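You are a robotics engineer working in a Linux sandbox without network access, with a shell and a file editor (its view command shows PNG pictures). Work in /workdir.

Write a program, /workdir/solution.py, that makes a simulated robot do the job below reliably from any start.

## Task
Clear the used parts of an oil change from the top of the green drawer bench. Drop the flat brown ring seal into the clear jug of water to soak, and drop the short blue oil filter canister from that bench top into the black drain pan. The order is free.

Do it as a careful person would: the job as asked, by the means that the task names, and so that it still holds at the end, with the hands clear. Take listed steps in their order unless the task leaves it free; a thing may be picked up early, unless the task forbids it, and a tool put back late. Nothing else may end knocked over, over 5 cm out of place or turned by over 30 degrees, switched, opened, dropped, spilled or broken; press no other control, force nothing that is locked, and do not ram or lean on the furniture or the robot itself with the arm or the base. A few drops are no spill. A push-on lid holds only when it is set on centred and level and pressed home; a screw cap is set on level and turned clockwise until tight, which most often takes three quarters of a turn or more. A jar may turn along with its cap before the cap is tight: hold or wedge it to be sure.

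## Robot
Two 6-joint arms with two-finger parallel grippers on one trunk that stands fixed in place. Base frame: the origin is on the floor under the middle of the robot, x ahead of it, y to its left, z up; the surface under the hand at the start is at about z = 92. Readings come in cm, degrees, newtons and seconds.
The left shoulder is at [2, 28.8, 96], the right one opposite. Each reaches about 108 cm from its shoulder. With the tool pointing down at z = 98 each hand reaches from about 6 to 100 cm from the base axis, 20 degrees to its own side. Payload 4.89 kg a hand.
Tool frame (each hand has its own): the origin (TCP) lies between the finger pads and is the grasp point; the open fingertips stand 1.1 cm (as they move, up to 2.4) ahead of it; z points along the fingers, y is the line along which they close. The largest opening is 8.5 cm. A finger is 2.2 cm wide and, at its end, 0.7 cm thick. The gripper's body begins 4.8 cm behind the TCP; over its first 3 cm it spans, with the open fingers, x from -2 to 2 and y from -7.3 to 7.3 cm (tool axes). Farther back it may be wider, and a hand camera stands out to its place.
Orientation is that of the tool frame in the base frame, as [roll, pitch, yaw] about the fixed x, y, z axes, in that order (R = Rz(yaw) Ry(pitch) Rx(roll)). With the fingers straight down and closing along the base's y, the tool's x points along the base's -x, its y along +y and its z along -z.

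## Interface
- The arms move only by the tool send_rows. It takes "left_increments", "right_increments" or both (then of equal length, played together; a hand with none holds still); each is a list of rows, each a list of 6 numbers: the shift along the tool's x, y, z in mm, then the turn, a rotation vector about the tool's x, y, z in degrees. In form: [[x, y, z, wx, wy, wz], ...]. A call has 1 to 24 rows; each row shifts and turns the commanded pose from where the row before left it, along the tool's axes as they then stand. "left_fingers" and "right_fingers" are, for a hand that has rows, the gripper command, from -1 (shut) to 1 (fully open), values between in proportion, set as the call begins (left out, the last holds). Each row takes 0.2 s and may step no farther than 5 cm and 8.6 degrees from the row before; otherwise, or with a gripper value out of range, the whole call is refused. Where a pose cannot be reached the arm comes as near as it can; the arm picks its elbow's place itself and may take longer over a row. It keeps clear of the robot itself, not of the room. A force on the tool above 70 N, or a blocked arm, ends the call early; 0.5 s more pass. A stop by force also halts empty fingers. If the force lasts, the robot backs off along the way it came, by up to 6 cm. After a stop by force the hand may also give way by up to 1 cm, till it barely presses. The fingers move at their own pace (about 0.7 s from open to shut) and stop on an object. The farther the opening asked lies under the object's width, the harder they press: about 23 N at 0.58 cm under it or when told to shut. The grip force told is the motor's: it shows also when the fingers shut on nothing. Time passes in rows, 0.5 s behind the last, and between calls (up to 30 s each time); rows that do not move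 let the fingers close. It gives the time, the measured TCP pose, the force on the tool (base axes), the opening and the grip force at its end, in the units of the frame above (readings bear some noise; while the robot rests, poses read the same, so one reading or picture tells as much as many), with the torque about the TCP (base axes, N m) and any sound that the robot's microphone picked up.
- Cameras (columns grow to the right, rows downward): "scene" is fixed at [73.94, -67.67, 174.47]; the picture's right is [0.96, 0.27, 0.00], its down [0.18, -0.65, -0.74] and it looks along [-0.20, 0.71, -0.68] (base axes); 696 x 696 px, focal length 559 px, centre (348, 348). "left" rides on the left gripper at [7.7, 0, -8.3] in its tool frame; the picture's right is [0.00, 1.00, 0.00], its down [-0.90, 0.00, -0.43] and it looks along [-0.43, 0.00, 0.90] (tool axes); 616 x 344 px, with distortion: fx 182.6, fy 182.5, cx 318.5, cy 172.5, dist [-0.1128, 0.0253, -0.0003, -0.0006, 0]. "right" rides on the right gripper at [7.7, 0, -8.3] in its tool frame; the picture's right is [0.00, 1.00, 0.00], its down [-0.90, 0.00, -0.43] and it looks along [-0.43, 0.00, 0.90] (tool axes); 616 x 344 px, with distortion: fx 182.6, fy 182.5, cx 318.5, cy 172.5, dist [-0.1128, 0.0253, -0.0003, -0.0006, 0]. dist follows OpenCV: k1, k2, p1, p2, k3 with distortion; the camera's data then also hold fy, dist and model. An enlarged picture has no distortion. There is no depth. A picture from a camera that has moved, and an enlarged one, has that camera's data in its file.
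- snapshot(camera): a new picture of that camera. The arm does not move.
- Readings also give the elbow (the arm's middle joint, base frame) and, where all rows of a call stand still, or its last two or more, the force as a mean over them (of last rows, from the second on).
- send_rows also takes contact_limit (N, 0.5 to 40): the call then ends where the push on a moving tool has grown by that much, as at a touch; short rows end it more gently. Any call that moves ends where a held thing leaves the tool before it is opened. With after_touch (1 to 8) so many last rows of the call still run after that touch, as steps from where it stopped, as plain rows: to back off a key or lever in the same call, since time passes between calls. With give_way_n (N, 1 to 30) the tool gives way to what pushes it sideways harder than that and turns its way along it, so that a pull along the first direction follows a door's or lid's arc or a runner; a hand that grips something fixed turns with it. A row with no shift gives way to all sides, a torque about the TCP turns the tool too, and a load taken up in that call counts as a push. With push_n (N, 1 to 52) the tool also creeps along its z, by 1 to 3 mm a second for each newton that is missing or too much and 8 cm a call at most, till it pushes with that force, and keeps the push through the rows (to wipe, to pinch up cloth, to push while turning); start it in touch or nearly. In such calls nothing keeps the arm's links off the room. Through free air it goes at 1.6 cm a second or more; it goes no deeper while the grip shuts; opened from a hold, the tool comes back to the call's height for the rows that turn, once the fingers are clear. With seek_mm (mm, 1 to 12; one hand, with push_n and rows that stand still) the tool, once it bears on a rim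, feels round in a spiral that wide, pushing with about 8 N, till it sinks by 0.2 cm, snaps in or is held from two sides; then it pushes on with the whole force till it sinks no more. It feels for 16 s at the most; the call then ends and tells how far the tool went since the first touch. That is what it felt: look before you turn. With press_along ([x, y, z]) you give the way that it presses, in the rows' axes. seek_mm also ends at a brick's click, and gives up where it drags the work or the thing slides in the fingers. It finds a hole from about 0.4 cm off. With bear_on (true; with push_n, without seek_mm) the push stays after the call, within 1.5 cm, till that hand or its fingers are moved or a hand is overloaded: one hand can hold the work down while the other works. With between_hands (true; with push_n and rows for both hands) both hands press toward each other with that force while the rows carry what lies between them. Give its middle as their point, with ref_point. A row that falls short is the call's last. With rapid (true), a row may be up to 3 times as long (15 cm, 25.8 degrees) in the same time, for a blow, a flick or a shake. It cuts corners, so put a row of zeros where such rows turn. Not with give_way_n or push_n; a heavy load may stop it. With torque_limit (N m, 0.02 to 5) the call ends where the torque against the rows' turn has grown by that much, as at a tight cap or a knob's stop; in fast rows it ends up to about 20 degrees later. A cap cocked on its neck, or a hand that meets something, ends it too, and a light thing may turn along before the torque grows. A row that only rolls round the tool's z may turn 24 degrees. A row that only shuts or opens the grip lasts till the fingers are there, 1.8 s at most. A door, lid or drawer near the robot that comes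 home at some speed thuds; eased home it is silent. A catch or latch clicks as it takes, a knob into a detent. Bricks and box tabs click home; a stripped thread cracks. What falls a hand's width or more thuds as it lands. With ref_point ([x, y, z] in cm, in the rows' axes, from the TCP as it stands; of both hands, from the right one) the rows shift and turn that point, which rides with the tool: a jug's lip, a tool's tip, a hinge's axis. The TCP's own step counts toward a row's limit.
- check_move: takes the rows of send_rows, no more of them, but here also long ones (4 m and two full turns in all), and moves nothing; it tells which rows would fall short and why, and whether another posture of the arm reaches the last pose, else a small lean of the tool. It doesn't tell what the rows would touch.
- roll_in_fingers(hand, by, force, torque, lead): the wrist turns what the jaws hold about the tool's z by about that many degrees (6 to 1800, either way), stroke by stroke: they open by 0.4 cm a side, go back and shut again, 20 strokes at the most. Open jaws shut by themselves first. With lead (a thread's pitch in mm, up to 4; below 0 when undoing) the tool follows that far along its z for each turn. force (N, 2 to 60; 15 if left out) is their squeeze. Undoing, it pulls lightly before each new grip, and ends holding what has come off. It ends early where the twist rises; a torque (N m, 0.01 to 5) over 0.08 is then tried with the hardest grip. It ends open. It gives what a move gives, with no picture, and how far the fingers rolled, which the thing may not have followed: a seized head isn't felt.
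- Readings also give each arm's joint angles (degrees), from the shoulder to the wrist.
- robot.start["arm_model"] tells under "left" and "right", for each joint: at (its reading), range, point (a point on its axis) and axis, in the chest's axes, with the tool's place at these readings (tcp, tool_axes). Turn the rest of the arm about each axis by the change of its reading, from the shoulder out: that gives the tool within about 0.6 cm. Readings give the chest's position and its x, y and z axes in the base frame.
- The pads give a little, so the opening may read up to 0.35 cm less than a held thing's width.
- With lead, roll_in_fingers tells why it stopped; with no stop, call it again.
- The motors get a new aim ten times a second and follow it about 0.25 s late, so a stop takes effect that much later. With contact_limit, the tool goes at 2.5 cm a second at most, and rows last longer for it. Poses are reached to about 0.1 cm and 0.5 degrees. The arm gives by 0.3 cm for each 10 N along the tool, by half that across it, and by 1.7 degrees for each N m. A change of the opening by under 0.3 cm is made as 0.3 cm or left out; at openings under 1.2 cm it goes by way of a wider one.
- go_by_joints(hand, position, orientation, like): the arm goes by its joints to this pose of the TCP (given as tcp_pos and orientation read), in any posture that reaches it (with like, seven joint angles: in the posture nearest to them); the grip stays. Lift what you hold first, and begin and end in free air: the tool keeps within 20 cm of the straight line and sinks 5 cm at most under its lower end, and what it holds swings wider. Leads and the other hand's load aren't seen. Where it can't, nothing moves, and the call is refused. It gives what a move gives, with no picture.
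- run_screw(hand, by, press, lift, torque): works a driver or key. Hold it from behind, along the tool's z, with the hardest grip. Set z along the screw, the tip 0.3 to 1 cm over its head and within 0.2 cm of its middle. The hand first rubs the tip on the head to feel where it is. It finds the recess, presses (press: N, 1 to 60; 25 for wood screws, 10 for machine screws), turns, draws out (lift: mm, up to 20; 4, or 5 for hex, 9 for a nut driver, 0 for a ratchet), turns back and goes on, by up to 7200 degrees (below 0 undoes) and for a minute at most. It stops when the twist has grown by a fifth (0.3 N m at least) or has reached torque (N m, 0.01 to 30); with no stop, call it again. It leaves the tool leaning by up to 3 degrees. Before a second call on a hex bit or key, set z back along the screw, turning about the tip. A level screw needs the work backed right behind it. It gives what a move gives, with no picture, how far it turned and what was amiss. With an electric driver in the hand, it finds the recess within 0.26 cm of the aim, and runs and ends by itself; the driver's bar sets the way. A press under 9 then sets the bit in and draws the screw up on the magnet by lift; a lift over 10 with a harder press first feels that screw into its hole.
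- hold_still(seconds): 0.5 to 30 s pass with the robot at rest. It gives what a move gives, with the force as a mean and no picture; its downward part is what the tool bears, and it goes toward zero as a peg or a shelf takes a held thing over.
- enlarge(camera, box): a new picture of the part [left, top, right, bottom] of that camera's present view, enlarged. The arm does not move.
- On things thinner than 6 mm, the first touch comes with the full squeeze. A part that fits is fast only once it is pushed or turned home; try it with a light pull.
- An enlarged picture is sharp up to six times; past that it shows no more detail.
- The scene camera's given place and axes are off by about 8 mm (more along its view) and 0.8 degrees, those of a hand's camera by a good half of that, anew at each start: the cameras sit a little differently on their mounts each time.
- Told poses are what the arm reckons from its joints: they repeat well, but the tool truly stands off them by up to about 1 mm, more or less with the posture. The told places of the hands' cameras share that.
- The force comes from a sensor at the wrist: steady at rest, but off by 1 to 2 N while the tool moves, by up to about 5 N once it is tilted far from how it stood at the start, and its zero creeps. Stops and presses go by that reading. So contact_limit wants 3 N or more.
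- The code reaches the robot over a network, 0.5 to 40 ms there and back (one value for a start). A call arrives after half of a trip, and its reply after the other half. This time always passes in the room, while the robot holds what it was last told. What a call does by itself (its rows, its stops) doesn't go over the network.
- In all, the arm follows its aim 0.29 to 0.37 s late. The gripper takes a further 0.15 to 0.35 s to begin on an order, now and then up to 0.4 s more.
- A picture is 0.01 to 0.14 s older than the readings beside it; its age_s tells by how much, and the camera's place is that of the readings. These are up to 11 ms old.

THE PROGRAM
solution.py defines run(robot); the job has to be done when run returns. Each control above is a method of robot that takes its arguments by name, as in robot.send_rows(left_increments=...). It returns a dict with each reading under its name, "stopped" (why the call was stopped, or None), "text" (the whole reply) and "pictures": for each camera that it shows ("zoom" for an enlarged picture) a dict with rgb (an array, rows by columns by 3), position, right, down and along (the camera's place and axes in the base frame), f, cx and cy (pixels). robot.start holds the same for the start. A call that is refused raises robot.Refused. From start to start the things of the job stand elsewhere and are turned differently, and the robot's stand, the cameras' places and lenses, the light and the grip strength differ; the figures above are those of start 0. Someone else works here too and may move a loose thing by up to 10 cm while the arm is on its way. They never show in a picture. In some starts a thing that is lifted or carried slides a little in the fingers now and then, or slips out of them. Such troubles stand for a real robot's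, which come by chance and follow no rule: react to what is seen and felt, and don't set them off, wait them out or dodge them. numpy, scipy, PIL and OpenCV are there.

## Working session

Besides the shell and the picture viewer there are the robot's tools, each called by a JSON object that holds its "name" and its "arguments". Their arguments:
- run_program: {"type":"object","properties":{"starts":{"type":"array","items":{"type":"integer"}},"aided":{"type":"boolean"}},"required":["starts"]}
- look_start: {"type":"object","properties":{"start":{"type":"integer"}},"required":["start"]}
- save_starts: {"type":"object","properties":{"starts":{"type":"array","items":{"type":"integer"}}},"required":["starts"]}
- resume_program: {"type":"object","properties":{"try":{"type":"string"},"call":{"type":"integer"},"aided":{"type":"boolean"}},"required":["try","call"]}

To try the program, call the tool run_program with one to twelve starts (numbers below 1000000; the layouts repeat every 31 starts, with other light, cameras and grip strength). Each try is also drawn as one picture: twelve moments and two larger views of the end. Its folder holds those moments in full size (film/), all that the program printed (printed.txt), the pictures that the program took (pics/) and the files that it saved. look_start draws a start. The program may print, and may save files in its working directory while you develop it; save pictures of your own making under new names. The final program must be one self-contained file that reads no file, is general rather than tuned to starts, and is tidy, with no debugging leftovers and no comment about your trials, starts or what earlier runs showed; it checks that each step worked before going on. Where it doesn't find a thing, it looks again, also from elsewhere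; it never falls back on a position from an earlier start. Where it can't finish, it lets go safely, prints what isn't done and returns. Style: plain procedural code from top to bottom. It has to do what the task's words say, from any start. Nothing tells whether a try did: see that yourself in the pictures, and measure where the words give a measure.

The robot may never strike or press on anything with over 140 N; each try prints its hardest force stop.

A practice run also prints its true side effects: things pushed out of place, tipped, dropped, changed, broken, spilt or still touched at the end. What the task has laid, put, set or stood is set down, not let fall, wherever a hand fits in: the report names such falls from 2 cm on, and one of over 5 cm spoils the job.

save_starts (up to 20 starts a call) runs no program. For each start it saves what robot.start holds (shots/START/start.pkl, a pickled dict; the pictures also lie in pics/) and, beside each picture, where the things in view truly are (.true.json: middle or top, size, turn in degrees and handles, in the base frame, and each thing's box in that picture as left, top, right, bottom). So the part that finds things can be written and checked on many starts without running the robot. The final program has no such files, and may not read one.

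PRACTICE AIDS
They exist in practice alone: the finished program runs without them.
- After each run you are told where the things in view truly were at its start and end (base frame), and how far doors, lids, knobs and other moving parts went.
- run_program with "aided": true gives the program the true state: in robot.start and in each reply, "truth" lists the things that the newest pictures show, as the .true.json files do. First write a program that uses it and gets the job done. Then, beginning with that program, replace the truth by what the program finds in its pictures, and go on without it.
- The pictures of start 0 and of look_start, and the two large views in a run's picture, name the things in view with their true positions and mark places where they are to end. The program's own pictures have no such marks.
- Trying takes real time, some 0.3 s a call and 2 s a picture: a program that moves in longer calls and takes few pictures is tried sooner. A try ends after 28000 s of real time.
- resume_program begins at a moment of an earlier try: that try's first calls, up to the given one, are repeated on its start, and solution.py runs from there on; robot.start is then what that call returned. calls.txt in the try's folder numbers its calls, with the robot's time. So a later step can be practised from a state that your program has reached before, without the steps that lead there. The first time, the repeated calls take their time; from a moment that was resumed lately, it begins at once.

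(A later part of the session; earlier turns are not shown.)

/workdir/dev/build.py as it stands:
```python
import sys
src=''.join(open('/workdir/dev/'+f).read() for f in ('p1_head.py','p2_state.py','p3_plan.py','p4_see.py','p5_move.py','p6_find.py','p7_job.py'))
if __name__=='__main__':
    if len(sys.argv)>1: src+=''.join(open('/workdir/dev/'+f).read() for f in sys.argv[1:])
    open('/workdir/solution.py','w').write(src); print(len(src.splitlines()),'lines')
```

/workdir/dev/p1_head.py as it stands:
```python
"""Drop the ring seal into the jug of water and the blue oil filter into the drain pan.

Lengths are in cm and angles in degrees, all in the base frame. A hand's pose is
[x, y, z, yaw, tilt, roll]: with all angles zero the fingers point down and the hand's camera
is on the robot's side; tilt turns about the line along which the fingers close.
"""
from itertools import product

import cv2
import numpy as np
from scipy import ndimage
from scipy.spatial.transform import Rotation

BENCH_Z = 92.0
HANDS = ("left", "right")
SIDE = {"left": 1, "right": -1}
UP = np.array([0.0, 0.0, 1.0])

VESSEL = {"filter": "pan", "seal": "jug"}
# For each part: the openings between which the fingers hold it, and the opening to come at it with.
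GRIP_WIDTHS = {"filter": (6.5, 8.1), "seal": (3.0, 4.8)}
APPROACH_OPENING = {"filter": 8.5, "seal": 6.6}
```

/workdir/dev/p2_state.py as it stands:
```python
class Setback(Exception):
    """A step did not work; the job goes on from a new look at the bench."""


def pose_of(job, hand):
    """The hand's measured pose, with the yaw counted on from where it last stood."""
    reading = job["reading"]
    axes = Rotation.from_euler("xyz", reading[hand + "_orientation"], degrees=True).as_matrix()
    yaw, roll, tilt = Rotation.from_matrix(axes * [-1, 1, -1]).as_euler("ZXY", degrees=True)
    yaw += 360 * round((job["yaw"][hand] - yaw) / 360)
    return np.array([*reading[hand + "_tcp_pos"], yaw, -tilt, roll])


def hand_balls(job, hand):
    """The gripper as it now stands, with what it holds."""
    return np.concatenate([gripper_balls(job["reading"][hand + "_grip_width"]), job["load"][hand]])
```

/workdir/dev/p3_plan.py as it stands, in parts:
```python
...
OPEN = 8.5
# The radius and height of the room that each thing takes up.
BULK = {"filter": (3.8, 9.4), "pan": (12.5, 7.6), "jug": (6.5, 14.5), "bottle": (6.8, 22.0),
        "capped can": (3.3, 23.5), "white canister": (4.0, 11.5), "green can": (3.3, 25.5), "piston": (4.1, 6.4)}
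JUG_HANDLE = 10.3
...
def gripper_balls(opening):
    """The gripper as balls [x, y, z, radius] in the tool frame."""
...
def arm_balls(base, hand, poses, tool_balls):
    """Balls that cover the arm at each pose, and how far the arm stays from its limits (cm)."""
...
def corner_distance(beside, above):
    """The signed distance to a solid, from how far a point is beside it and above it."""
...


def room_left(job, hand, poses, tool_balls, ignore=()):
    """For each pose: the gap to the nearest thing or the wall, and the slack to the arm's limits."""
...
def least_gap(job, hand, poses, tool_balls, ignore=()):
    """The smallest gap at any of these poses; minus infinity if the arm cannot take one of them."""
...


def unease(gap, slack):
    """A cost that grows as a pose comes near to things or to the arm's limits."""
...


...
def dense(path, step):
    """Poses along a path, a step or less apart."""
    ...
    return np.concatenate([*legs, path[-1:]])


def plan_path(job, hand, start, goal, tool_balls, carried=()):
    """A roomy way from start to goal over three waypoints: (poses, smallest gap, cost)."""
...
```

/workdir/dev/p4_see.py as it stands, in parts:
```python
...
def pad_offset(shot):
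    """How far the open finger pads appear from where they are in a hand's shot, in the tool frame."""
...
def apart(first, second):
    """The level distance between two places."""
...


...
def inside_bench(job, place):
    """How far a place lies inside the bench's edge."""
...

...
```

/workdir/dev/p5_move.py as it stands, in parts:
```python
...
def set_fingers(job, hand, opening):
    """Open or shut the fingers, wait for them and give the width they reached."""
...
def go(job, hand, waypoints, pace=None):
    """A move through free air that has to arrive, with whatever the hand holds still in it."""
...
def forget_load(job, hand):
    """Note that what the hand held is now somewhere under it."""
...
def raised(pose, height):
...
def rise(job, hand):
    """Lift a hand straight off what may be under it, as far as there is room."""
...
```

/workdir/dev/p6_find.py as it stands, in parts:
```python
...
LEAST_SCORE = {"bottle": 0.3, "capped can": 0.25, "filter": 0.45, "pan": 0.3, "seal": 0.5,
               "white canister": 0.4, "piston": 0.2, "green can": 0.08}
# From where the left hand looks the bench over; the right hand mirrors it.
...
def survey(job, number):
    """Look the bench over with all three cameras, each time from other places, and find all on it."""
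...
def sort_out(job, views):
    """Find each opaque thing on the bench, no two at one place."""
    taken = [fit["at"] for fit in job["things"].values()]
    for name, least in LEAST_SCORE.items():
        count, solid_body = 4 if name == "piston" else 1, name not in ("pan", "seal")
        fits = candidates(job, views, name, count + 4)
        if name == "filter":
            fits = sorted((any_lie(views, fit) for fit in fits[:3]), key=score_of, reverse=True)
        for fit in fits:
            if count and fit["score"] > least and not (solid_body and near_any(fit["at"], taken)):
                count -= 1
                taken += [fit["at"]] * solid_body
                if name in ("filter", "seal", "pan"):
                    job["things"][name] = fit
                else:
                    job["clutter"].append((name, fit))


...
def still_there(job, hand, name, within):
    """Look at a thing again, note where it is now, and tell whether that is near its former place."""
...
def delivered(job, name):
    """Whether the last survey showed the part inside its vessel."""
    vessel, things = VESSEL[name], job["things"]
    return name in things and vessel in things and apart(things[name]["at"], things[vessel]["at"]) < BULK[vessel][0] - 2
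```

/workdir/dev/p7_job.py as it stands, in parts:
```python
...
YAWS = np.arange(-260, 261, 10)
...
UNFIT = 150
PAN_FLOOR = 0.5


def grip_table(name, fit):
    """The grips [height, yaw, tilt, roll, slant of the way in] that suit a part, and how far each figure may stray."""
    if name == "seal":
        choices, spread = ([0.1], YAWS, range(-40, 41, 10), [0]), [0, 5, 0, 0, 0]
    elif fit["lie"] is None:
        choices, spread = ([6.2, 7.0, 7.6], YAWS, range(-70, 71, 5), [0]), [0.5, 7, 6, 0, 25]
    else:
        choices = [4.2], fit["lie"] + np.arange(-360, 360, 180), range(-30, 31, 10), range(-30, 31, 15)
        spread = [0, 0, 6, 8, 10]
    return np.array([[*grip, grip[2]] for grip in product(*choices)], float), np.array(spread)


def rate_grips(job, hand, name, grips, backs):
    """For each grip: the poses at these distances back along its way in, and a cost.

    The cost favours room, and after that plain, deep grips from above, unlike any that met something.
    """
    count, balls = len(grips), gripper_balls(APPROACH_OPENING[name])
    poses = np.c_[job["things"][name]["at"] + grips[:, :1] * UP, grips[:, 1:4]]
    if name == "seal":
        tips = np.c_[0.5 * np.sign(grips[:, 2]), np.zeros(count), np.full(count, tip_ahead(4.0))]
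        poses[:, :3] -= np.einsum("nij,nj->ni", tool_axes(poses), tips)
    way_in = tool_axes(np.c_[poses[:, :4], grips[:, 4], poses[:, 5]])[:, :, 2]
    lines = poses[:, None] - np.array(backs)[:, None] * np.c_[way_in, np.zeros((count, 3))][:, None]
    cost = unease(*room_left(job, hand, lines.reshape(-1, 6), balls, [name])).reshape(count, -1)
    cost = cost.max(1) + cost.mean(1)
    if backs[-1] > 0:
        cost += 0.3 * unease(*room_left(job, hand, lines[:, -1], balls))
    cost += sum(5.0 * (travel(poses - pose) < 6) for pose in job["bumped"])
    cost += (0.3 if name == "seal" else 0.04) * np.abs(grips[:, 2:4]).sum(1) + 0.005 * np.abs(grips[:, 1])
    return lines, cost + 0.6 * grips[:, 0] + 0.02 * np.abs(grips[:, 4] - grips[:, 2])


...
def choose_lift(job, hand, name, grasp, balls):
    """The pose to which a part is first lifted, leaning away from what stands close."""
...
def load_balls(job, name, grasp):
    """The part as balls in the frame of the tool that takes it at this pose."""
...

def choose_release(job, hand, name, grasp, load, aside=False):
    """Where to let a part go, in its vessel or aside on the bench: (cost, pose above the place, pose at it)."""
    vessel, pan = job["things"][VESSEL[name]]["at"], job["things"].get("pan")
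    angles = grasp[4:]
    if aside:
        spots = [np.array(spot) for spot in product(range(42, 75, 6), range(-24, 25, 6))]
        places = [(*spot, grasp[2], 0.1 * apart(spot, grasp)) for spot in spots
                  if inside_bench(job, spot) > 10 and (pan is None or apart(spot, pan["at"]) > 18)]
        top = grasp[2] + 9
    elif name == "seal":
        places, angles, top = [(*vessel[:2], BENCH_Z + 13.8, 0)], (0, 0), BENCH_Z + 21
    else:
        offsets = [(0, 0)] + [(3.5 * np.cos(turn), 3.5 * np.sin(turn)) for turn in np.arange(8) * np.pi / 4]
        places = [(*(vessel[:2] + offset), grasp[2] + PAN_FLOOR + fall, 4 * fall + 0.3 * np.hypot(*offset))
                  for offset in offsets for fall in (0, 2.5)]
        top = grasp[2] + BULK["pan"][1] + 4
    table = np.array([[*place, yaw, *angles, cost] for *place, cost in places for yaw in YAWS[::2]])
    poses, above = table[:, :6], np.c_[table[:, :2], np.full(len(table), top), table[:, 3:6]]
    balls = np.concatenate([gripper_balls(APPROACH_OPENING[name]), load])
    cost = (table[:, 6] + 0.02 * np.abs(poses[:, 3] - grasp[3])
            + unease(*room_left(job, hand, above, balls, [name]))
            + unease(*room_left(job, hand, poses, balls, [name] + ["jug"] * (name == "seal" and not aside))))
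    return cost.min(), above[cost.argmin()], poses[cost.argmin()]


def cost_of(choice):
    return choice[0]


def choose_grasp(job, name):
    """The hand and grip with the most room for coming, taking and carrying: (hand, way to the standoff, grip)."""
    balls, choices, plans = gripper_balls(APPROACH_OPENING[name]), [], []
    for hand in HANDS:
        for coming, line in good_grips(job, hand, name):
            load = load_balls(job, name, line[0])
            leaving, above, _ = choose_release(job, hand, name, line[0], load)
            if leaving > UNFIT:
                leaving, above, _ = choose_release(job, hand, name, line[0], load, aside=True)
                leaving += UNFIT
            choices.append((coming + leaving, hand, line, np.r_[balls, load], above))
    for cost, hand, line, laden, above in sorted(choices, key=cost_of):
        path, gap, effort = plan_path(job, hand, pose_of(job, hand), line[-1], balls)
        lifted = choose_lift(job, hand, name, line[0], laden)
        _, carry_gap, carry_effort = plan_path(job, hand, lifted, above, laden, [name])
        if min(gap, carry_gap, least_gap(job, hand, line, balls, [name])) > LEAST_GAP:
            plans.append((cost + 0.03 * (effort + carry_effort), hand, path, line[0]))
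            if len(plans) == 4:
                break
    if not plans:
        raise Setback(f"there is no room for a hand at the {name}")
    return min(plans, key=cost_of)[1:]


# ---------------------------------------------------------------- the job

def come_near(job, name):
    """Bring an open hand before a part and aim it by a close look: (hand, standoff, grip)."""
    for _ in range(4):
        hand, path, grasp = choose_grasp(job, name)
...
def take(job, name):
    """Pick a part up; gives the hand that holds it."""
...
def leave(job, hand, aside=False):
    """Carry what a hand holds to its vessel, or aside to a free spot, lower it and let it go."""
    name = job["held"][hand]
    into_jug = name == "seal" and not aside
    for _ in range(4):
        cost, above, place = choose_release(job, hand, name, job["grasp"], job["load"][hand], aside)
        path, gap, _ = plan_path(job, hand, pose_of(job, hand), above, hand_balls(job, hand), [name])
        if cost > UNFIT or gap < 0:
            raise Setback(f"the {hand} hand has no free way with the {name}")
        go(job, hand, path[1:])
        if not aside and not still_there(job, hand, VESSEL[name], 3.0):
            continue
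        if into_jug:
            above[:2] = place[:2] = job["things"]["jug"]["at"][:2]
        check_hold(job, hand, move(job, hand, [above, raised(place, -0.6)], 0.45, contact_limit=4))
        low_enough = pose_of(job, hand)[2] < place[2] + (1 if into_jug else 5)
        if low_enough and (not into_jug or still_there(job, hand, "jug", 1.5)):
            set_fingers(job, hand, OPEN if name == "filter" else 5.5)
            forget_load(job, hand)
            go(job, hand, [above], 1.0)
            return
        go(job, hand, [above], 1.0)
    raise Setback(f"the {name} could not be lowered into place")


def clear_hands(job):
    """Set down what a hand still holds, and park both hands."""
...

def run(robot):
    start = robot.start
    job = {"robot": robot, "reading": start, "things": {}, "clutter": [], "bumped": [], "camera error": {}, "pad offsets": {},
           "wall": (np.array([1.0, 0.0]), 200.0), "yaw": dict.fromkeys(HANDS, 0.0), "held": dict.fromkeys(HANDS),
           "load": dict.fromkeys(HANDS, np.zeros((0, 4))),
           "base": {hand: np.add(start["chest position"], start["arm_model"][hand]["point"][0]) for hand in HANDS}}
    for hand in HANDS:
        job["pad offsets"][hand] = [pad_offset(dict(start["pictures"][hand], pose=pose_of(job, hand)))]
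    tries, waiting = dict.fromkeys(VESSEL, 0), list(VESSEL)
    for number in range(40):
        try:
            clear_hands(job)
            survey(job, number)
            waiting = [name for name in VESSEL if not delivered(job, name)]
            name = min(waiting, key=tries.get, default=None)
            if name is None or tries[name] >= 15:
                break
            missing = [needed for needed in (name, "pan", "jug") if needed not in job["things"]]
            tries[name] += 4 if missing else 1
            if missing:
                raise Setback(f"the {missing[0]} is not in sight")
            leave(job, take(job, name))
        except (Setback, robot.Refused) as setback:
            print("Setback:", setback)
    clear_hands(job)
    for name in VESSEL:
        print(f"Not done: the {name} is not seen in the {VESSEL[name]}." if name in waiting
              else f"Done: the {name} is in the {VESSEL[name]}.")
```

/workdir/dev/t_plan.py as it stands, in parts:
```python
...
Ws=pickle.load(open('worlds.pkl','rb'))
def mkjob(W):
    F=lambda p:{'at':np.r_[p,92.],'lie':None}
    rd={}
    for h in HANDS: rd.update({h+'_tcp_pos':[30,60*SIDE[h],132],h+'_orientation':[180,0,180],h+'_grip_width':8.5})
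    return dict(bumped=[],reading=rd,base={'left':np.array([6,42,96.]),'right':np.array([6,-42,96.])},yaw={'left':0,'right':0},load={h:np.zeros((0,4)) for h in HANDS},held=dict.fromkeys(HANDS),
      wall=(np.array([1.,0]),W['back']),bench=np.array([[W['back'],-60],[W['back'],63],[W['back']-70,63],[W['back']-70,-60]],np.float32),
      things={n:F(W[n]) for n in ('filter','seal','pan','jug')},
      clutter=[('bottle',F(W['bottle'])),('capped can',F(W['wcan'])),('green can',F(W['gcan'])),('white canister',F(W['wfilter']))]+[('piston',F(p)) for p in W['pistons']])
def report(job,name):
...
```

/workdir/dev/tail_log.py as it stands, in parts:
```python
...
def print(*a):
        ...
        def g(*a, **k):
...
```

```bash
cd /workdir/dev; mkdir -p v1; cp p*.py v1/; python3 - <<'E'
def sub(f,*pairs):
    s=open(f).read()
    for a,b in pairs:
        assert s.count(a)==1,(f,a,s.count(a)); s=s.replace(a,b)
    open(f,'w').write(s)
sub('p1_head.py',('''# For each part: the openings between which the fingers hold it, and the opening to come at it with.
GRIP_WIDTHS = {"filter": (6.5, 8.1), "seal": (3.0, 4.8)}
APPROACH_OPENING = {"filter": 8.5, "seal": 6.6}
''','''# A tall can that may bar the way to the filter; it is then stood aside and put back afterwards.
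CAN = "green can"
# For each thing: the openings between which the fingers hold it, and the opening to come at it with.
GRIP_WIDTHS = {"filter": (6.5, 8.1), "seal": (3.0, 4.8), CAN: (5.2, 7.2)}
APPROACH_OPENING = {"filter": 8.5, "seal": 6.6, CAN: 8.5}

'''))
sub('p2_state.py',('''new look at the bench."""
''','''new look at the bench."""


class NoRoom(Setback):
    """Neither hand can get at a thing without touching something else."""
'''))
sub('p3_plan.py',('''BULK = {"filter": (3.8, 9.4), "pan": (12.5, 7.6), "jug": (6.5, 14.5), "bottle": (6.8, 22.0),
        "capped can": (3.3, 23.5), "white canister": (4.0, 11.5), "green can": (3.3, 25.5), "piston": (4.1, 6.4)}''',
'''BULK = {"seal": (2.1, 0.7), "filter": (3.8, 9.4), "pan": (12.5, 7.6), "jug": (6.5, 14.5), "bottle": (6.8, 22.0),
        "capped can": (3.3, 23.5), "white canister": (4.0, 11.5), CAN: (3.3, 25.5), "piston": (4.1, 6.4)}'''))
sub('p4_see.py',('    "green can": (','    CAN: ('))
sub('p6_find.py',('"green can": 0.08','CAN: 0.08'),('if name in ("filter", "seal", "pan"):','if name in ("filter", "seal", "pan", CAN):'),
('''    """Whether the last survey showed the part inside its vessel."""
    vessel, things = VESSEL[name], job["things"]
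    return name in things and vessel in things and apart(things[name]["at"], things[vessel]["at"]) < BULK[vessel][0] - 2
''','''    """Whether the last survey showed a part inside its vessel, or the can at its own place."""
    places = {other: fit["at"] for other, fit in job["things"].items()}
    if name == CAN:
        return job["can home"] is None or (CAN in places and apart(places[CAN], job["can home"]) < 3)
    vessel = VESSEL[name]
    return name in places and vessel in places and apart(places[name], places[vessel]) < BULK[vessel][0] - 2
'''))
s=open('p7_job.py').read()
old_release=s[s.index('def choose_release('):s.index('def cost_of(')]
old_run=s[s.index('def run(robot):'):]
sub('p7_job.py',
('''        choices, spread = ([6.2, 7.0, 7.6], YAWS, range(-70, 71, 5), [0]), [0.5, 7, 6, 0, 25]''',
'''        heights = BULK[name][1] - np.array([3.2, 2.4, 1.8])
        choices, spread = (heights, YAWS, range(-70, 71, 5), [0]), [0.5, 7, 6, 0, 25]'''),
(old_release,'''def free_spots(job, name, width):
    """Places up to width from the robot's middle line where a thing can stand, clear of the edges and all else."""
    others = [(fit["at"], BULK[other][0]) for other, fit in [*job["things"].items(), *job["clutter"]] if other != name]
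    spots = np.array(list(product(range(42, 75, 4), range(-width, width + 1, 6))))
    spots = [spot for spot in spots
             if inside_bench(job, spot) > 10 and all(apart(spot, place) > radius + 7 for place, radius in others)]
    if not spots:
        raise Setback(f"there is no free spot for the {name}")
    return spots


def choose_release(job, hand, name, grasp, load, aside=False):
    """Where to let a thing go, at its goal or aside on the bench: (cost, pose above the place, pose at it)."""
    yaws, angles, entered = grasp[3:4] if name == CAN else YAWS[::2], grasp[4:], []
    if aside or name == CAN:
        spots = free_spots(job, name, 24) if aside else [job["can goal"][:2]]
        places, top = [(*spot, grasp[2], 0.1 * apart(spot, grasp)) for spot in spots], grasp[2] + 9
    elif name == "seal":
        places, top = [(*job["things"]["jug"]["at"][:2], BENCH_Z + 13.8, 0)], BENCH_Z + 21
        angles, entered = (0, 0), ["jug"]
    else:
        offsets = [(0, 0)] + [(3.5 * np.cos(turn), 3.5 * np.sin(turn)) for turn in np.arange(8) * np.pi / 4]
        places = [(*(job["things"]["pan"]["at"][:2] + offset), grasp[2] + PAN_FLOOR + fall,
                   4 * fall + 0.3 * np.hypot(*offset)) for offset in offsets for fall in (0, 2.5)]
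        top = grasp[2] + BULK["pan"][1] + 4
    table = np.array([[*place, yaw, *angles, cost] for *place, cost in places for yaw in yaws])
    poses, above = table[:, :6], np.c_[table[:, :2], np.full(len(table), top), table[:, 3:6]]
    balls = np.concatenate([gripper_balls(APPROACH_OPENING[name]), load])
    cost = (table[:, 6] + 0.02 * np.abs(poses[:, 3] - grasp[3])
            + unease(*room_left(job, hand, above, balls, [name]))
            + unease(*room_left(job, hand, poses, balls, [name, *entered])))
    return cost.min(), above[cost.argmin()], poses[cost.argmin()]


'''),
('''        raise Setback(f"there is no room for a hand at the {name}")
    return min(plans, key=cost_of)[1:]
''','''        raise NoRoom(f"there is no room for a hand at the {name}")
    return min(plans, key=cost_of)[1:]


def spot_for_can(job):
    """A near, free spot at which the can is out of the way of the arm that then takes the filter to the pan."""
    things = {name: fit for name, fit in job["things"].items() if name != CAN}
    hand, path, grasp = choose_grasp(dict(job, things=things), "filter")
    poses = dense(np.array([*path, grasp, np.r_[things["pan"]["at"][:2], raised(grasp, 12)[2:]]]), 3)
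    centres, radii, _ = arm_balls(job["base"][hand], hand, poses, gripper_balls(OPEN))
    low = centres[centres[..., 2] - radii < BENCH_Z + BULK[CAN][1] + 2]
    spots = free_spots(job, CAN, 54)
    costs = [apart(spot, job["things"][CAN]["at"]) + 10 * max(16 - np.hypot(*(low[:, :2] - spot).T).min(), 0)
             for spot in spots]
    return spots[np.argmin(costs)]
'''),
('''"""Carry what a hand holds to its vessel, or aside''','''"""Carry what a hand holds to its goal, or aside'''),
('if not aside and not still_there(job, hand, VESSEL[name], 3.0):','if name in VESSEL and not aside and not still_there(job, hand, VESSEL[name], 3.0):'),
('OPEN if name == "filter" else 5.5','5.5 if name == "seal" else OPEN'),
(old_run,'''def deliver(job, name, may_shift_can):
    """Bring a thing to where it belongs. If there is no room at the filter, the can may be stood aside instead."""
    job["can goal"] = job["can home"]
    try:
        hand = take(job, name)
    except NoRoom:
        if not (name == "filter" and may_shift_can and CAN in job["things"]):
            raise
        job["can goal"] = spot_for_can(job)
        if job["can home"] is None:
            job["can home"] = job["things"][CAN]["at"]
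        hand = take(job, CAN)
    leave(job, hand)


def new_job(robot):
    """All that the program knows of the robot and the bench, as it stands at the start."""
    start = robot.start
    job = {
        "robot": robot,
        "reading": start,
        "base": {hand: np.add(start["chest position"], start["arm_model"][hand]["point"][0]) for hand in HANDS},
        "yaw": dict.fromkeys(HANDS, 0.0),
        "held": dict.fromkeys(HANDS),
        "load": dict.fromkeys(HANDS, np.zeros((0, 4))),
        "camera error": {},
        "wall": (np.array([1.0, 0.0]), 200.0),
        "things": {},
        "clutter": [],
        "bumped": [],
        "can home": None,
    }
    job["pad offsets"] = {hand: [pad_offset(dict(start["pictures"][hand], pose=pose_of(job, hand)))] for hand in HANDS}
    return job


def run(robot):
    """Look, move one thing and look again, until both parts are seen in their vessels."""
    job = new_job(robot)
    tries, waiting = dict.fromkeys([*VESSEL, CAN], 0), list(VESSEL)
    for number in range(50):
        try:
            clear_hands(job)
            survey(job, number)
            waiting = [name for name in tries if not delivered(job, name)]
            due = [name for name in waiting if tries[name] < MOST_TRIES]
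            if not due:
                break
            name = min((name for name in due if name != CAN), key=tries.get, default=CAN)
            missing = [needed for needed in (name, "pan", "jug") if needed not in job["things"]]
            tries[name] += 4 if missing else 1
            if missing:
                raise Setback(f"the {missing[0]} is not in sight")
            deliver(job, name, tries[name] > 1)
        except Setback as setback:
            print("Setback:", setback)
    clear_hands(job)
    for name, vessel in VESSEL.items():
        print(f"Not done: the {name} is not seen in the {vessel}." if name in waiting
              else f"Done: the {name} is in the {vessel}.")
    if CAN in waiting:
        print(f"Not done: the {CAN} is not seen back at its place.")
'''),
('# ---------------------------------------------------------------- the job\n','# ---------------------------------------------------------------- the job\n\nMOST_TRIES = 15\n\n'))
sub('t_plan.py',("things={n:F(W[n]) for n in ('filter','seal','pan','jug')},","things={**{n:F(W[n]) for n in ('filter','seal','pan','jug')},CAN:F(W['gcan'])},"),("('green can',F(W['gcan'])),",""))
E
cat > t_can.py <<'E'
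from t_plan import *
cases=[(0,94.3,17.3),(0,96,30.1),(0,96.7,20.6),(0,98,32.2),(7,100.7,1),(7,102.7,-.3),(9,95,17),(12,96.7,13.6),(19,98,16.9),(24,93,1.9),(24,95.2,7.3),(24,98.6,9.1)]
def rep(job):
    try: hand,path,g=choose_grasp(job,CAN)
    except Setback as e: return str(e)
    B=gripper_balls(8.5); load=load_balls(job,CAN,g); c,ab,pl=choose_release(job,hand,CAN,g,load)
    p2,g3,_=plan_path(job,hand,choose_lift(job,hand,CAN,g,np.r_[B,load]),ab,np.r_[B,load],[CAN])
    return '%s y%d t%d gaps %.1f %.1f c%.0f maxz %.0f'%(hand[0],g[3],g[4],least_gap(job,hand,np.linspace(path[-1],g,8),B,[CAN]),g3,c,p2[:,2].max()-g[2])
for i,x,y in cases[int(sys.argv[1])::2]:
    job=mkjob(Ws[i]); job['things']['filter']['at']=np.array([x,y,92.]); job['things']['seal']['at']=job['things']['jug']['at']
    home=job['things'][CAN]['at']; job['can goal']=spot=spot_for_can(job); a=rep(job)
    job['things'][CAN]['at']=np.r_[spot,92.]; b=report(job,'filter')
    job['things']['filter']['at']=job['things']['pan']['at']; job['can goal']=home
    print(i,x,y,'spot',spot,'|',a,'||',b[:62],'||',rep(job),flush=True)
E
export OMP_NUM_THREADS=1; (python3 t_can.py 0 > o0 &  python3 t_can.py 1 > o1; wait; sort -n o0 o1)
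```

```text
0 94.3 17.3 spot [46  6] | l y0 t5 gaps 12.7 3.5 c5 maxz 9 || l h7.1 yaw  29 tilt 23 | gaps 4.6 4.1 3.5 sl 3.2 | rel c 7.0 y || l y0 t0 gaps 21.0 -inf c247 maxz 9
0 96 30.1 spot [ 74 -48] | r y32 t43 gaps 13.7 3.7 c9 maxz 13 || l h6.2 yaw-141 tilt-48 | gaps 3.7 2.5 2.8 sl 9.9 | rel c 7.7 y || r y30 t0 gaps 4.3 -inf c8086 maxz 12
0 96.7 20.6 spot [ 74 -48] | r y32 t43 gaps 13.7 3.7 c9 maxz 13 || l h6.2 yaw-167 tilt-43 | gaps 3.6 3.5 2.3 sl 3.4 | rel c 4.7 y || r y30 t0 gaps 4.3 -inf c8086 maxz 12
0 98 32.2 spot [ 74 -48] | r y32 t43 gaps 13.7 3.7 c9 maxz 13 || l h6.2 yaw-143 tilt-52 | gaps 3.9 0.6 0.9 sl 9.3 | rel c15.6 y || r y30 t0 gaps 4.3 -inf c8086 maxz 12
7 100.7 1 spot [ 70 -30] | r y40 t50 gaps 12.0 3.5 c7 maxz 9 || l h6.2 yaw 149 tilt-44 | gaps 3.6 3.4 3.4 sl 1.9 | rel c 5.8 y || l y-30 t40 gaps 6.8 3.9 c7 maxz 9
7 102.7 -0.3 spot [74 48] | l y2 t12 gaps 12.7 3.5 c5 maxz 9 || l h7.6 yaw-181 tilt-54 | gaps 4.4 2.2 1.4 sl 0.1 | rel c 7.0 y || l y0 t0 gaps 5.3 -inf c1251 maxz 9
9 95 17 spot [ 62 -30] | r y35 t47 gaps 11.2 3.5 c8 maxz 9 || l h6.2 yaw   3 tilt 22 | gaps 3.8 3.9 3.7 sl 4.8 | rel c 1.9 y || l y-76 t28 gaps 4.7 3.4 c8 maxz 9
12 96.7 13.6 spot [46 48] | l y-9 t5 gaps 12.6 2.5 c6 maxz 12 || l h7.4 yaw   3 tilt 31 | gaps 4.7 3.8 2.4 sl 5.1 | rel c 4.3 y || l y0 t0 gaps 9.6 -inf c400 maxz 9
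19 98 16.9 spot [ 62 -30] | r y52 t53 gaps 10.4 3.8 c8 maxz 13 || l h6.2 yaw-171 tilt-46 | gaps 3.6 2.7 1.1 sl 2.1 | rel c 5.7 y || l y-25 t29 gaps 6.8 2.1 c8 maxz 13
24 93 1.9 spot [70 12] | l y-9 t23 gaps 12.3 1.2 c18 maxz 9 || r h7.2 yaw 177 tilt-30 | gaps 4.5 3.7 4.7 sl 1.7 | rel c 1.4 y || l y0 t0 gaps 6.8 -inf c3939 maxz 9
24 95.2 7.3 spot [74 30] | l y-9 t23 gaps 12.3 2.6 c5 maxz 13 || r h7.6 yaw  14 tilt 40 | gaps 4.6 3.0 3.4 sl 1.6 | rel c 5.1 y || r y20 t50 gaps 3.8 2.7 c5 maxz 13
24 98.6 9.1 spot [62  6] | l y-9 t23 gaps 12.3 1.3 c17 maxz 9 || r h7.6 yaw-143 tilt-48 | gaps 4.5 3.1 3.6 sl 0.3 | rel c 4.6 y || l y0 t0 gaps 6.7 -inf c3940 maxz 9
```

```bash
cd /workdir/dev; cat > ed.py <<'E'
def sub(f,*pairs):
    s=open(f).read()
    for a,b in pairs:
        assert s.count(a)==1,(f,a,s.count(a)); s=s.replace(a,b)
    open(f,'w').write(s)
E
python3 - <<'E'
from ed import sub
sub('p7_job.py',
('''    cost += sum(5.0 *''','''    if name == CAN:
        # The can is not turned on its way, so the same grip has to suit its goal too.
        at_goal = np.c_[np.tile(job["can goal"][:2], (count, 1)), poses[:, 2:]]
        cost += sum(unease(*room_left(job, hand, raised(at_goal, height), balls, [name])) for height in (0, SET_DOWN))
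    cost += sum(5.0 *'''),
('for spot in spots], grasp[2] + 9','for spot in spots], grasp[2] + SET_DOWN'),
('PAN_FLOOR = 0.5\n','PAN_FLOOR = 0.5\n# The height from which a thing is lowered onto the bench.\nSET_DOWN = 6.5\n'),
('''    low = centres[centres[..., 2] - radii < BENCH_Z + BULK[CAN][1] + 2]
    spots = free_spots(job, CAN, 54)
    costs = [apart(spot, job["things"][CAN]["at"]) + 10 * max(16 - np.hypot(*(low[:, :2] - spot).T).min(), 0)
             for spot in spots]
    return spots[np.argmin(costs)]
''','''    spots, (outer, top) = np.array(free_spots(job, CAN, 54)), BULK[CAN]
    beside = np.linalg.norm(centres[..., :2] - spots[:, None, None], axis=3) - outer
    gaps = (corner_distance(beside, centres[..., 2] - BENCH_Z - top) - radii).min((1, 2))
    return spots[np.argmin(np.linalg.norm(spots - job["things"][CAN]["at"][:2], axis=1) + 10 * (5 - gaps).clip(0))]
'''))
E
export OMP_NUM_THREADS=1; (python3 t_can.py 0 > o0 &  python3 t_can.py 1 > o1; wait; sort -n o0 o1)
```

```text
0 94.3 17.3 spot [66 48] | l y0 t5 gaps 12.7 3.4 c4 maxz 6 || l h6.2 yaw   5 tilt 18 | gaps 3.9 3.9 3.5 sl 3.8 | rel c 1.0 y || l y0 t5 gaps 8.0 3.5 c5 maxz 6
0 96 30.1 spot [66 48] | l y0 t5 gaps 12.7 3.4 c4 maxz 6 || l h6.2 yaw-141 tilt-48 | gaps 3.7 2.5 2.8 sl 9.9 | rel c 7.7 y || l y0 t5 gaps 8.0 3.5 c5 maxz 6
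0 96.7 20.6 spot [66 48] | l y0 t5 gaps 12.7 3.4 c4 maxz 6 || l h6.2 yaw-167 tilt-43 | gaps 3.6 3.5 2.3 sl 3.4 | rel c 4.7 y || l y0 t5 gaps 8.0 3.5 c5 maxz 6
0 98 32.2 spot [66 48] | l y0 t5 gaps 12.7 3.4 c4 maxz 6 || l h6.2 yaw-143 tilt-52 | gaps 3.9 0.6 0.9 sl 9.3 | rel c15.6 y || l y0 t5 gaps 8.0 3.5 c5 maxz 6
7 100.7 1 spot [74 48] | l y2 t12 gaps 12.7 3.5 c5 maxz 6 || l h6.2 yaw 149 tilt-44 | gaps 3.6 3.4 3.4 sl 1.9 | rel c 5.8 y || l y-27 t13 gaps 6.2 3.5 c5 maxz 6
7 102.7 -0.3 spot [74 36] | l y2 t12 gaps 12.7 3.5 c3 maxz 6 || l h7.6 yaw-181 tilt-54 | gaps 4.4 2.2 1.4 sl 0.1 | rel c 7.0 y || l y0 t15 gaps 6.1 3.5 c4 maxz 8
9 95 17 spot [50 48] | l y-2 t4 gaps 12.6 1.1 c20 maxz 7 || l h6.2 yaw   3 tilt 22 | gaps 3.8 3.9 3.7 sl 4.8 | rel c 2.0 y || l y-2 t2 gaps 6.7 1.9 c6 maxz 6
12 96.7 13.6 spot [66 48] | l y16 t8 gaps 13.0 3.4 c5 maxz 13 || l h7.4 yaw   3 tilt 31 | gaps 4.7 3.8 2.4 sl 5.1 | rel c 4.3 y || l y0 t5 gaps 8.3 3.3 c5 maxz 11
19 98 16.9 spot [66 42] | l y5 t3 gaps 12.7 1.2 c18 maxz 6 || l h6.2 yaw-170 tilt-50 | gaps 3.7 2.5 1.1 sl 2.5 | rel c 8.7 y || l y29 t1 gaps 6.6 2.5 c4 maxz 6
24 93 1.9 spot [74  6] | l y-9 t23 gaps 12.3 2.8 c3 maxz 6 || r h6.3 yaw-123 tilt-31 | gaps 3.8 3.7 3.2 sl 2.2 | rel c 2.0 y || l y-10 t27 gaps 10.5 3.5 c3 maxz 6
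24 95.2 7.3 spot [74 18] | l y-13 t22 gaps 12.3 2.3 c8 maxz 6 || r h7.6 yaw  14 tilt 40 | gaps 4.6 3.0 3.4 sl 1.6 | rel c 5.1 y || l y-6 t28 gaps 4.9 2.7 c4 maxz 6
24 98.6 9.1 spot [70 12] | l y-9 t23 gaps 12.3 1.2 c18 maxz 6 || r h7.6 yaw-143 tilt-48 | gaps 4.5 3.1 3.6 sl 0.3 | rel c 4.6 y || l y-10 t27 gaps 6.9 2.4 c4 maxz 6
```

```bash
cd /workdir/dev; python3 - <<'E'
from ed import sub
sub('p7_job.py',('apart(spot, place) > radius + 7 for','apart(spot, place) > radius + 9 for'))
E
cat > tail_hard.py <<'E'


_hard = {"dropped": False}
def _mode(job):
    return "can" if job["things"]["filter"]["at"][0] > 88 or job["can home"] is not None else "pan"
_cg = choose_grasp
def choose_grasp(job, name):
    if name == "filter" and _mode(job) == "can" and job["can home"] is None and CAN in job["things"]:
        raise NoRoom("forced: no room")
    return _cg(job, name)
_leave = leave
def leave(job, hand, aside=False):
    if job["held"][hand] == "seal" and not _hard["dropped"] and _mode(job) == "pan":
        _hard["dropped"] = True
        p, pan = pose_of(job, hand), job["things"]["pan"]["at"]
        d = (p[:2] - pan[:2]) / apart(p, pan)
        goal = np.r_[pan[:2] + 7 * d, BENCH_Z + 16, p[3:]]
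        go(job, hand, plan_path(job, hand, p, goal, hand_balls(job, hand), ["seal"])[0][1:])
        set_fingers(job, hand, 5.5); forget_load(job, hand); rise(job, hand)
        raise Setback("dropped the seal in the pan for the test")
    return _leave(job, hand, aside)
E
python3 build.py tail_log.py tail_hard.py; python3 -c "
for l in (0,7,9,12,19,24,4,21,3,6,13,27): print(l+31*40,end=', ')"
```

```text
1076 lines
1240, 1247, 1249, 1252, 1259, 1264, 1244, 1261, 1243, 1246, 1253, 1267, 
```

{"name": "run_program", "arguments": {"starts": [1240,1247,1249,1252,1259,1264,1261,1243,1246,1253]}}

```text
start 1240: the program ran to its end; ended at 509 s after 240 calls; force stops 0; side effects: none; picture: runs/020_start1240/film.png
truly, at the start (base frame, cm): shaft seal middle [45.5, 4.2, 92.3], turned -45.0 degrees; top-up jug middle [48.8, 51.1, 99.2], turned -23.0 degrees; spin-on oil filter middle [93.2, 24.4, 96.7], turned 78.0 degrees; drain pan middle [57.0, -25.5, 95.8], turned 171.0 degrees; contact spray can middle [79.2, 23.6, 104.7], turned -104.0 degrees; white grease can middle [78.9, 46.8, 103.7], turned -83.0 degrees
truly, at the end (base frame, cm): top-up jug middle [48.8, 51.1, 99.2], turned -23.0 degrees; spin-on oil filter middle [57.0, -26.2, 97.1], turned 54.0 degrees; drain pan middle [57.0, -25.5, 95.8], turned 171.0 degrees
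Setback: forced: no room
Setback: the seal slipped out of the fingers
Done: the filter is in the pan.
Done: the seal is in the jug.

start 1247: the program ran to its end; ended at 818 s after 389 calls; force stops 0; side effects: none; picture: runs/020_start1247/film.png
truly, at the start (base frame, cm): shaft seal middle [41.8, 11.4, 92.3], turned 176.0 degrees; top-up jug middle [53.1, 53.0, 99.2], turned 160.0 degrees; spin-on oil filter middle [96.6, -3.4, 96.7], turned -77.0 degrees; drain pan middle [53.3, -11.8, 95.8], turned 127.0 degrees
truly, at the end (base frame, cm): top-up jug middle [53.1, 53.0, 99.2], turned 160.0 degrees; spin-on oil filter middle [53.7, -12.3, 97.1], turned -75.0 degrees; drain pan middle [53.3, -11.8, 95.8], turned 127.0 degrees
truly, parts that move: green bench upper left drawer slides from 0 (shut) to 400 (open) mm: 0 at the start, 0 to 0 on the way, 0 at the end; green bench lower left drawer slides from 0 (shut) to 400 (open) mm: 0 at the start, 0 to 0 on the way, 0 at the end; green bench upper right drawer slides from 0 (shut) to 400 (open) mm: 0 at the start, 0 to 0 on the way, 0 at the end
Setback: forced: no room
Setback: the seal is not between the fingers
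Setback: the green can is not between the fingers
Setback: the green can is not between the fingers
Setback: the green can is not between the fingers
Setback: the green can is not between the fingers
Setback: the green can is not between the fingers
Done: the filter is in the pan.
Done: the seal is in the jug.

start 1249: the program ran to its end; ended at 502 s after 233 calls; force stops 0; side effects: none; picture: runs/020_start1249/film.png
truly, at the start (base frame, cm): shaft seal middle [38.1, 12.0, 92.3], turned -45.0 degrees; top-up jug middle [60.2, 57.2, 99.2], turned -50.0 degrees; spin-on oil filter middle [91.0, 8.0, 96.7], turned 161.0 degrees; drain pan middle [47.0, -14.8, 95.8], turned -49.0 degrees
truly, at the end (base frame, cm): top-up jug middle [60.2, 57.2, 99.2], turned -50.0 degrees; spin-on oil filter middle [47.3, -14.8, 97.1], turned 165.0 degrees; drain pan middle [47.0, -14.8, 95.8], turned -49.0 degrees
truly, parts that move: green bench upper left drawer slides from 0 (shut) to 400 (open) mm: 0 at the start, 0 to 0 on the way, 0 at the end; green bench upper right drawer slides from 0 (shut) to 400 (open) mm: 0 at the start, 0 to 0 on the way, 0 at the end; green bench lower left drawer slides from 0 (shut) to 400 (open) mm: 0 at the start, 0 to 0 on the way, 0 at the end
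Setback: forced: no room
Setback: the seal is not between the fingers
Done: the filter is in the pan.
Done: the seal is in the jug.

start 1252: the program ran to its end; ended at 446 s after 205 calls; force stops 0; side effects: none; picture: runs/020_start1252/film.png
truly, at the start (base frame, cm): shaft seal middle [55.8, 10.9, 92.3], turned -52.0 degrees; top-up jug middle [55.6, 29.6, 99.2], turned 73.0 degrees; spin-on oil filter middle [94.7, 5.2, 96.7], turned 131.0 degrees; drain pan middle [52.1, -17.0, 95.8], turned 141.0 degrees
truly, at the end (base frame, cm): top-up jug middle [55.6, 29.6, 99.2], turned 73.0 degrees; spin-on oil filter middle [52.5, -17.0, 97.1], turned 128.0 degrees; drain pan middle [52.1, -17.0, 95.8], turned 141.0 degrees
Setback: forced: no room
Done: the filter is in the pan.
Done: the seal is in the jug.

start 1259: the program ran to its end; ended at 513 s after 238 calls; force stops 0; side effects: none; picture: runs/020_start1259/film.png
truly, at the start (base frame, cm): shaft seal middle [41.1, 35.3, 92.3], turned 54.0 degrees; top-up jug middle [57.1, 54.0, 99.2], turned 55.0 degrees; spin-on oil filter middle [95.8, 10.2, 96.7], turned -37.0 degrees; drain pan middle [52.1, -12.3, 95.8], turned -70.0 degrees; contact spray can middle [79.2, 28.7, 104.7], turned -104.0 degrees; white grease can middle [78.9, 51.9, 103.7], turned -83.0 degrees
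truly, at the end (base frame, cm): top-up jug middle [57.1, 54.0, 99.2], turned 55.0 degrees; spin-on oil filter middle [52.6, -12.1, 97.1], turned -36.0 degrees; drain pan middle [52.1, -12.3, 95.8], turned -70.0 degrees
truly, parts that move: green bench upper left drawer slides from 0 (shut) to 400 (open) mm: 0 at the start, 0 to 0 on the way, 0 at the end; green bench lower left drawer slides from 0 (shut) to 400 (open) mm: 0 at the start, 0 to 0 on the way, 0 at the end
Setback: forced: no room
Setback: the seal is no longer where it was
Done: the filter is in the pan.
Done: the seal is in the jug.

start 1264: the program ran to its end; ended at 1474 s after 692 calls; force stops 0; side effects: aerosol was pushed out of place; picture: runs/020_start1264/film.png
truly, at the start (base frame, cm): shaft seal middle [41.0, -13.6, 92.3], turned -141.0 degrees; top-up jug middle [56.7, 20.4, 99.2], turned 178.0 degrees; spin-on oil filter middle [98.9, 4.2, 96.7], turned 120.0 degrees; drain pan middle [60.8, -48.1, 95.8], turned -83.0 degrees
truly, at the end (base frame, cm): top-up jug middle [56.7, 20.4, 99.2], turned 178.0 degrees; spin-on oil filter middle [63.6, -45.7, 97.1], turned 145.0 degrees; drain pan middle [60.8, -48.1, 95.8], turned -83.0 degrees
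truly, parts that move: green bench upper right drawer slides from 0 (shut) to 400 (open) mm: 0 at the start, 0 to 0 on the way, 0 at the end; green bench lower right drawer slides from 0 (shut) to 400 (open) mm: 0 at the start, 0 to 0 on the way, 0 at the end; green bench upper left drawer slides from 0 (shut) to 400 (open) mm: 0 at the start, 0 to 0 on the way, 0 at the end
Setback: forced: no room
Setback: the seal is not between the fingers
Setback: the green can is not between the fingers
Setback: the green can is not between the fingers
Setback: the green can is not between the fingers
Setback: the green can is not between the fingers
Setback: the green can is not between the fingers
Setback: the green can is not between the fingers
Setback: the green can is not between the fingers
Setback: the green can is not between the fingers
Setback: the green can is not between the fingers
Setback: the green can is not between the fingers
Setback: the green can is not between the fingers
Setback: the green can is not between the fingers
Setback: the green can is not between the fingers
Setback: the green can is not between the fingers
Setback: the green can is not between the fingers
Done: the filter is in the pan.
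Done: the seal is in the jug.
Not done: the green can is not seen back at its place.

start 1261: the program ran to its end; ended at 338 s after 161 calls; force stops 0; side effects: none; picture: runs/020_start1261/film.png
truly, at the start (base frame, cm): shaft seal middle [41.0, 27.8, 92.3], turned 16.0 degrees; top-up jug middle [64.4, 28.5, 99.2], turned 143.0 degrees; spin-on oil filter middle [99.3, -7.7, 96.7], turned -32.0 degrees; drain pan middle [52.1, -20.2, 95.8], turned -149.0 degrees; white grease can middle [83.9, 39.2, 103.7], turned -83.0 degrees; contact spray can middle [84.2, 16.1, 104.7], turned -104.0 degrees
truly, at the end (base frame, cm): top-up jug middle [64.4, 28.5, 99.2], turned 143.0 degrees; spin-on oil filter middle [52.4, -20.8, 97.1], turned -46.0 degrees; drain pan middle [52.1, -20.2, 95.8], turned -149.0 degrees
truly, parts that move: green bench upper left drawer slides from 0 (shut) to 400 (open) mm: 0 at the start, 0 to 0 on the way, 0 at the end; green bench lower left drawer slides from 0 (shut) to 400 (open) mm: 0 at the start, 0 to 0 on the way, 0 at the end
Setback: forced: no room
Setback: the green can is not between the fingers
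Done: the filter is in the pan.
Done: the seal is in the jug.

start 1243: the program ran to its end; ended at 631 s after 289 calls; force stops 0; side effects: none; picture: runs/020_start1243/film.png
truly, at the start (base frame, cm): shaft seal middle [62.3, 14.5, 92.3], turned -2.0 degrees; top-up jug middle [66.6, 32.8, 99.2], turned 171.0 degrees; spin-on oil filter middle [63.0, -1.5, 96.7], turned 17.0 degrees; drain pan middle [54.2, -29.5, 95.8], turned -3.0 degrees
truly, at the end (base frame, cm): top-up jug middle [66.6, 32.8, 99.2], turned 171.0 degrees; spin-on oil filter middle [54.5, -30.0, 97.1], turned -4.0 degrees; drain pan middle [54.2, -29.8, 95.8], turned -3.0 degrees
Setback: the filter slipped out of the fingers
Setback: dropped the seal in the pan for the test
Setback: the filter slipped out of the fingers
Setback: the right hand has no free way with the seal
Setback: the seal slipped out of the fingers
Setback: the seal is not in sight
Setback: the seal is not in sight
Setback: the seal is not in sight
Setback: the seal is not in sight
Done: the filter is in the pan.
Not done: the seal is not seen in the jug.

start 1246: the program ran to its end; ended at 428 s after 213 calls; force stops 0; side effects: none; picture: runs/020_start1246/film.png
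truly, at the start (base frame, cm): shaft seal middle [62.8, 14.2, 92.3], turned -37.0 degrees; top-up jug middle [41.9, 45.8, 99.2], turned 178.0 degrees; spin-on oil filter middle [53.6, 17.5, 96.7], turned -7.0 degrees; drain pan middle [47.7, -7.1, 95.8], turned 69.0 degrees
truly, at the end (base frame, cm): top-up jug middle [41.9, 45.8, 99.2], turned 178.0 degrees; spin-on oil filter middle [47.9, -6.8, 97.1], turned -11.0 degrees; drain pan middle [47.7, -7.1, 95.8], turned 69.0 degrees
Setback: the filter slipped out of the fingers
Setback: dropped the seal in the pan for the test
Setback: the seal is not in sight
Setback: the seal is not in sight
Setback: the seal is not in sight
Setback: the seal is not in sight
Done: the filter is in the pan.
Not done: the seal is not seen in the jug.

start 1253: the program ran to its end; ended at 373 s after 178 calls; force stops 0; side effects: none; picture: runs/020_start1253/film.png
truly, at the start (base frame, cm): shaft seal middle [40.4, 6.6, 92.3], turned -19.0 degrees; top-up jug middle [51.2, 36.9, 99.2], turned -123.0 degrees; spin-on oil filter middle [60.0, 7.9, 96.7], turned -160.0 degrees; drain pan middle [53.2, -15.0, 95.8], turned 75.0 degrees; contact spray can middle [74.2, 10.7, 104.7], turned -104.0 degrees
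truly, at the end (base frame, cm): top-up jug middle [51.2, 36.9, 99.2], turned -123.0 degrees; spin-on oil filter middle [53.1, -15.4, 97.1], turned -165.0 degrees; drain pan middle [53.2, -15.0, 95.8], turned 76.0 degrees
Setback: dropped the seal in the pan for the test
Setback: the seal is not in sight
Setback: the seal is not in sight
Setback: the seal is not in sight
Setback: the seal is not in sight
Done: the filter is in the pan.
Not done: the seal is not seen in the jug.
```

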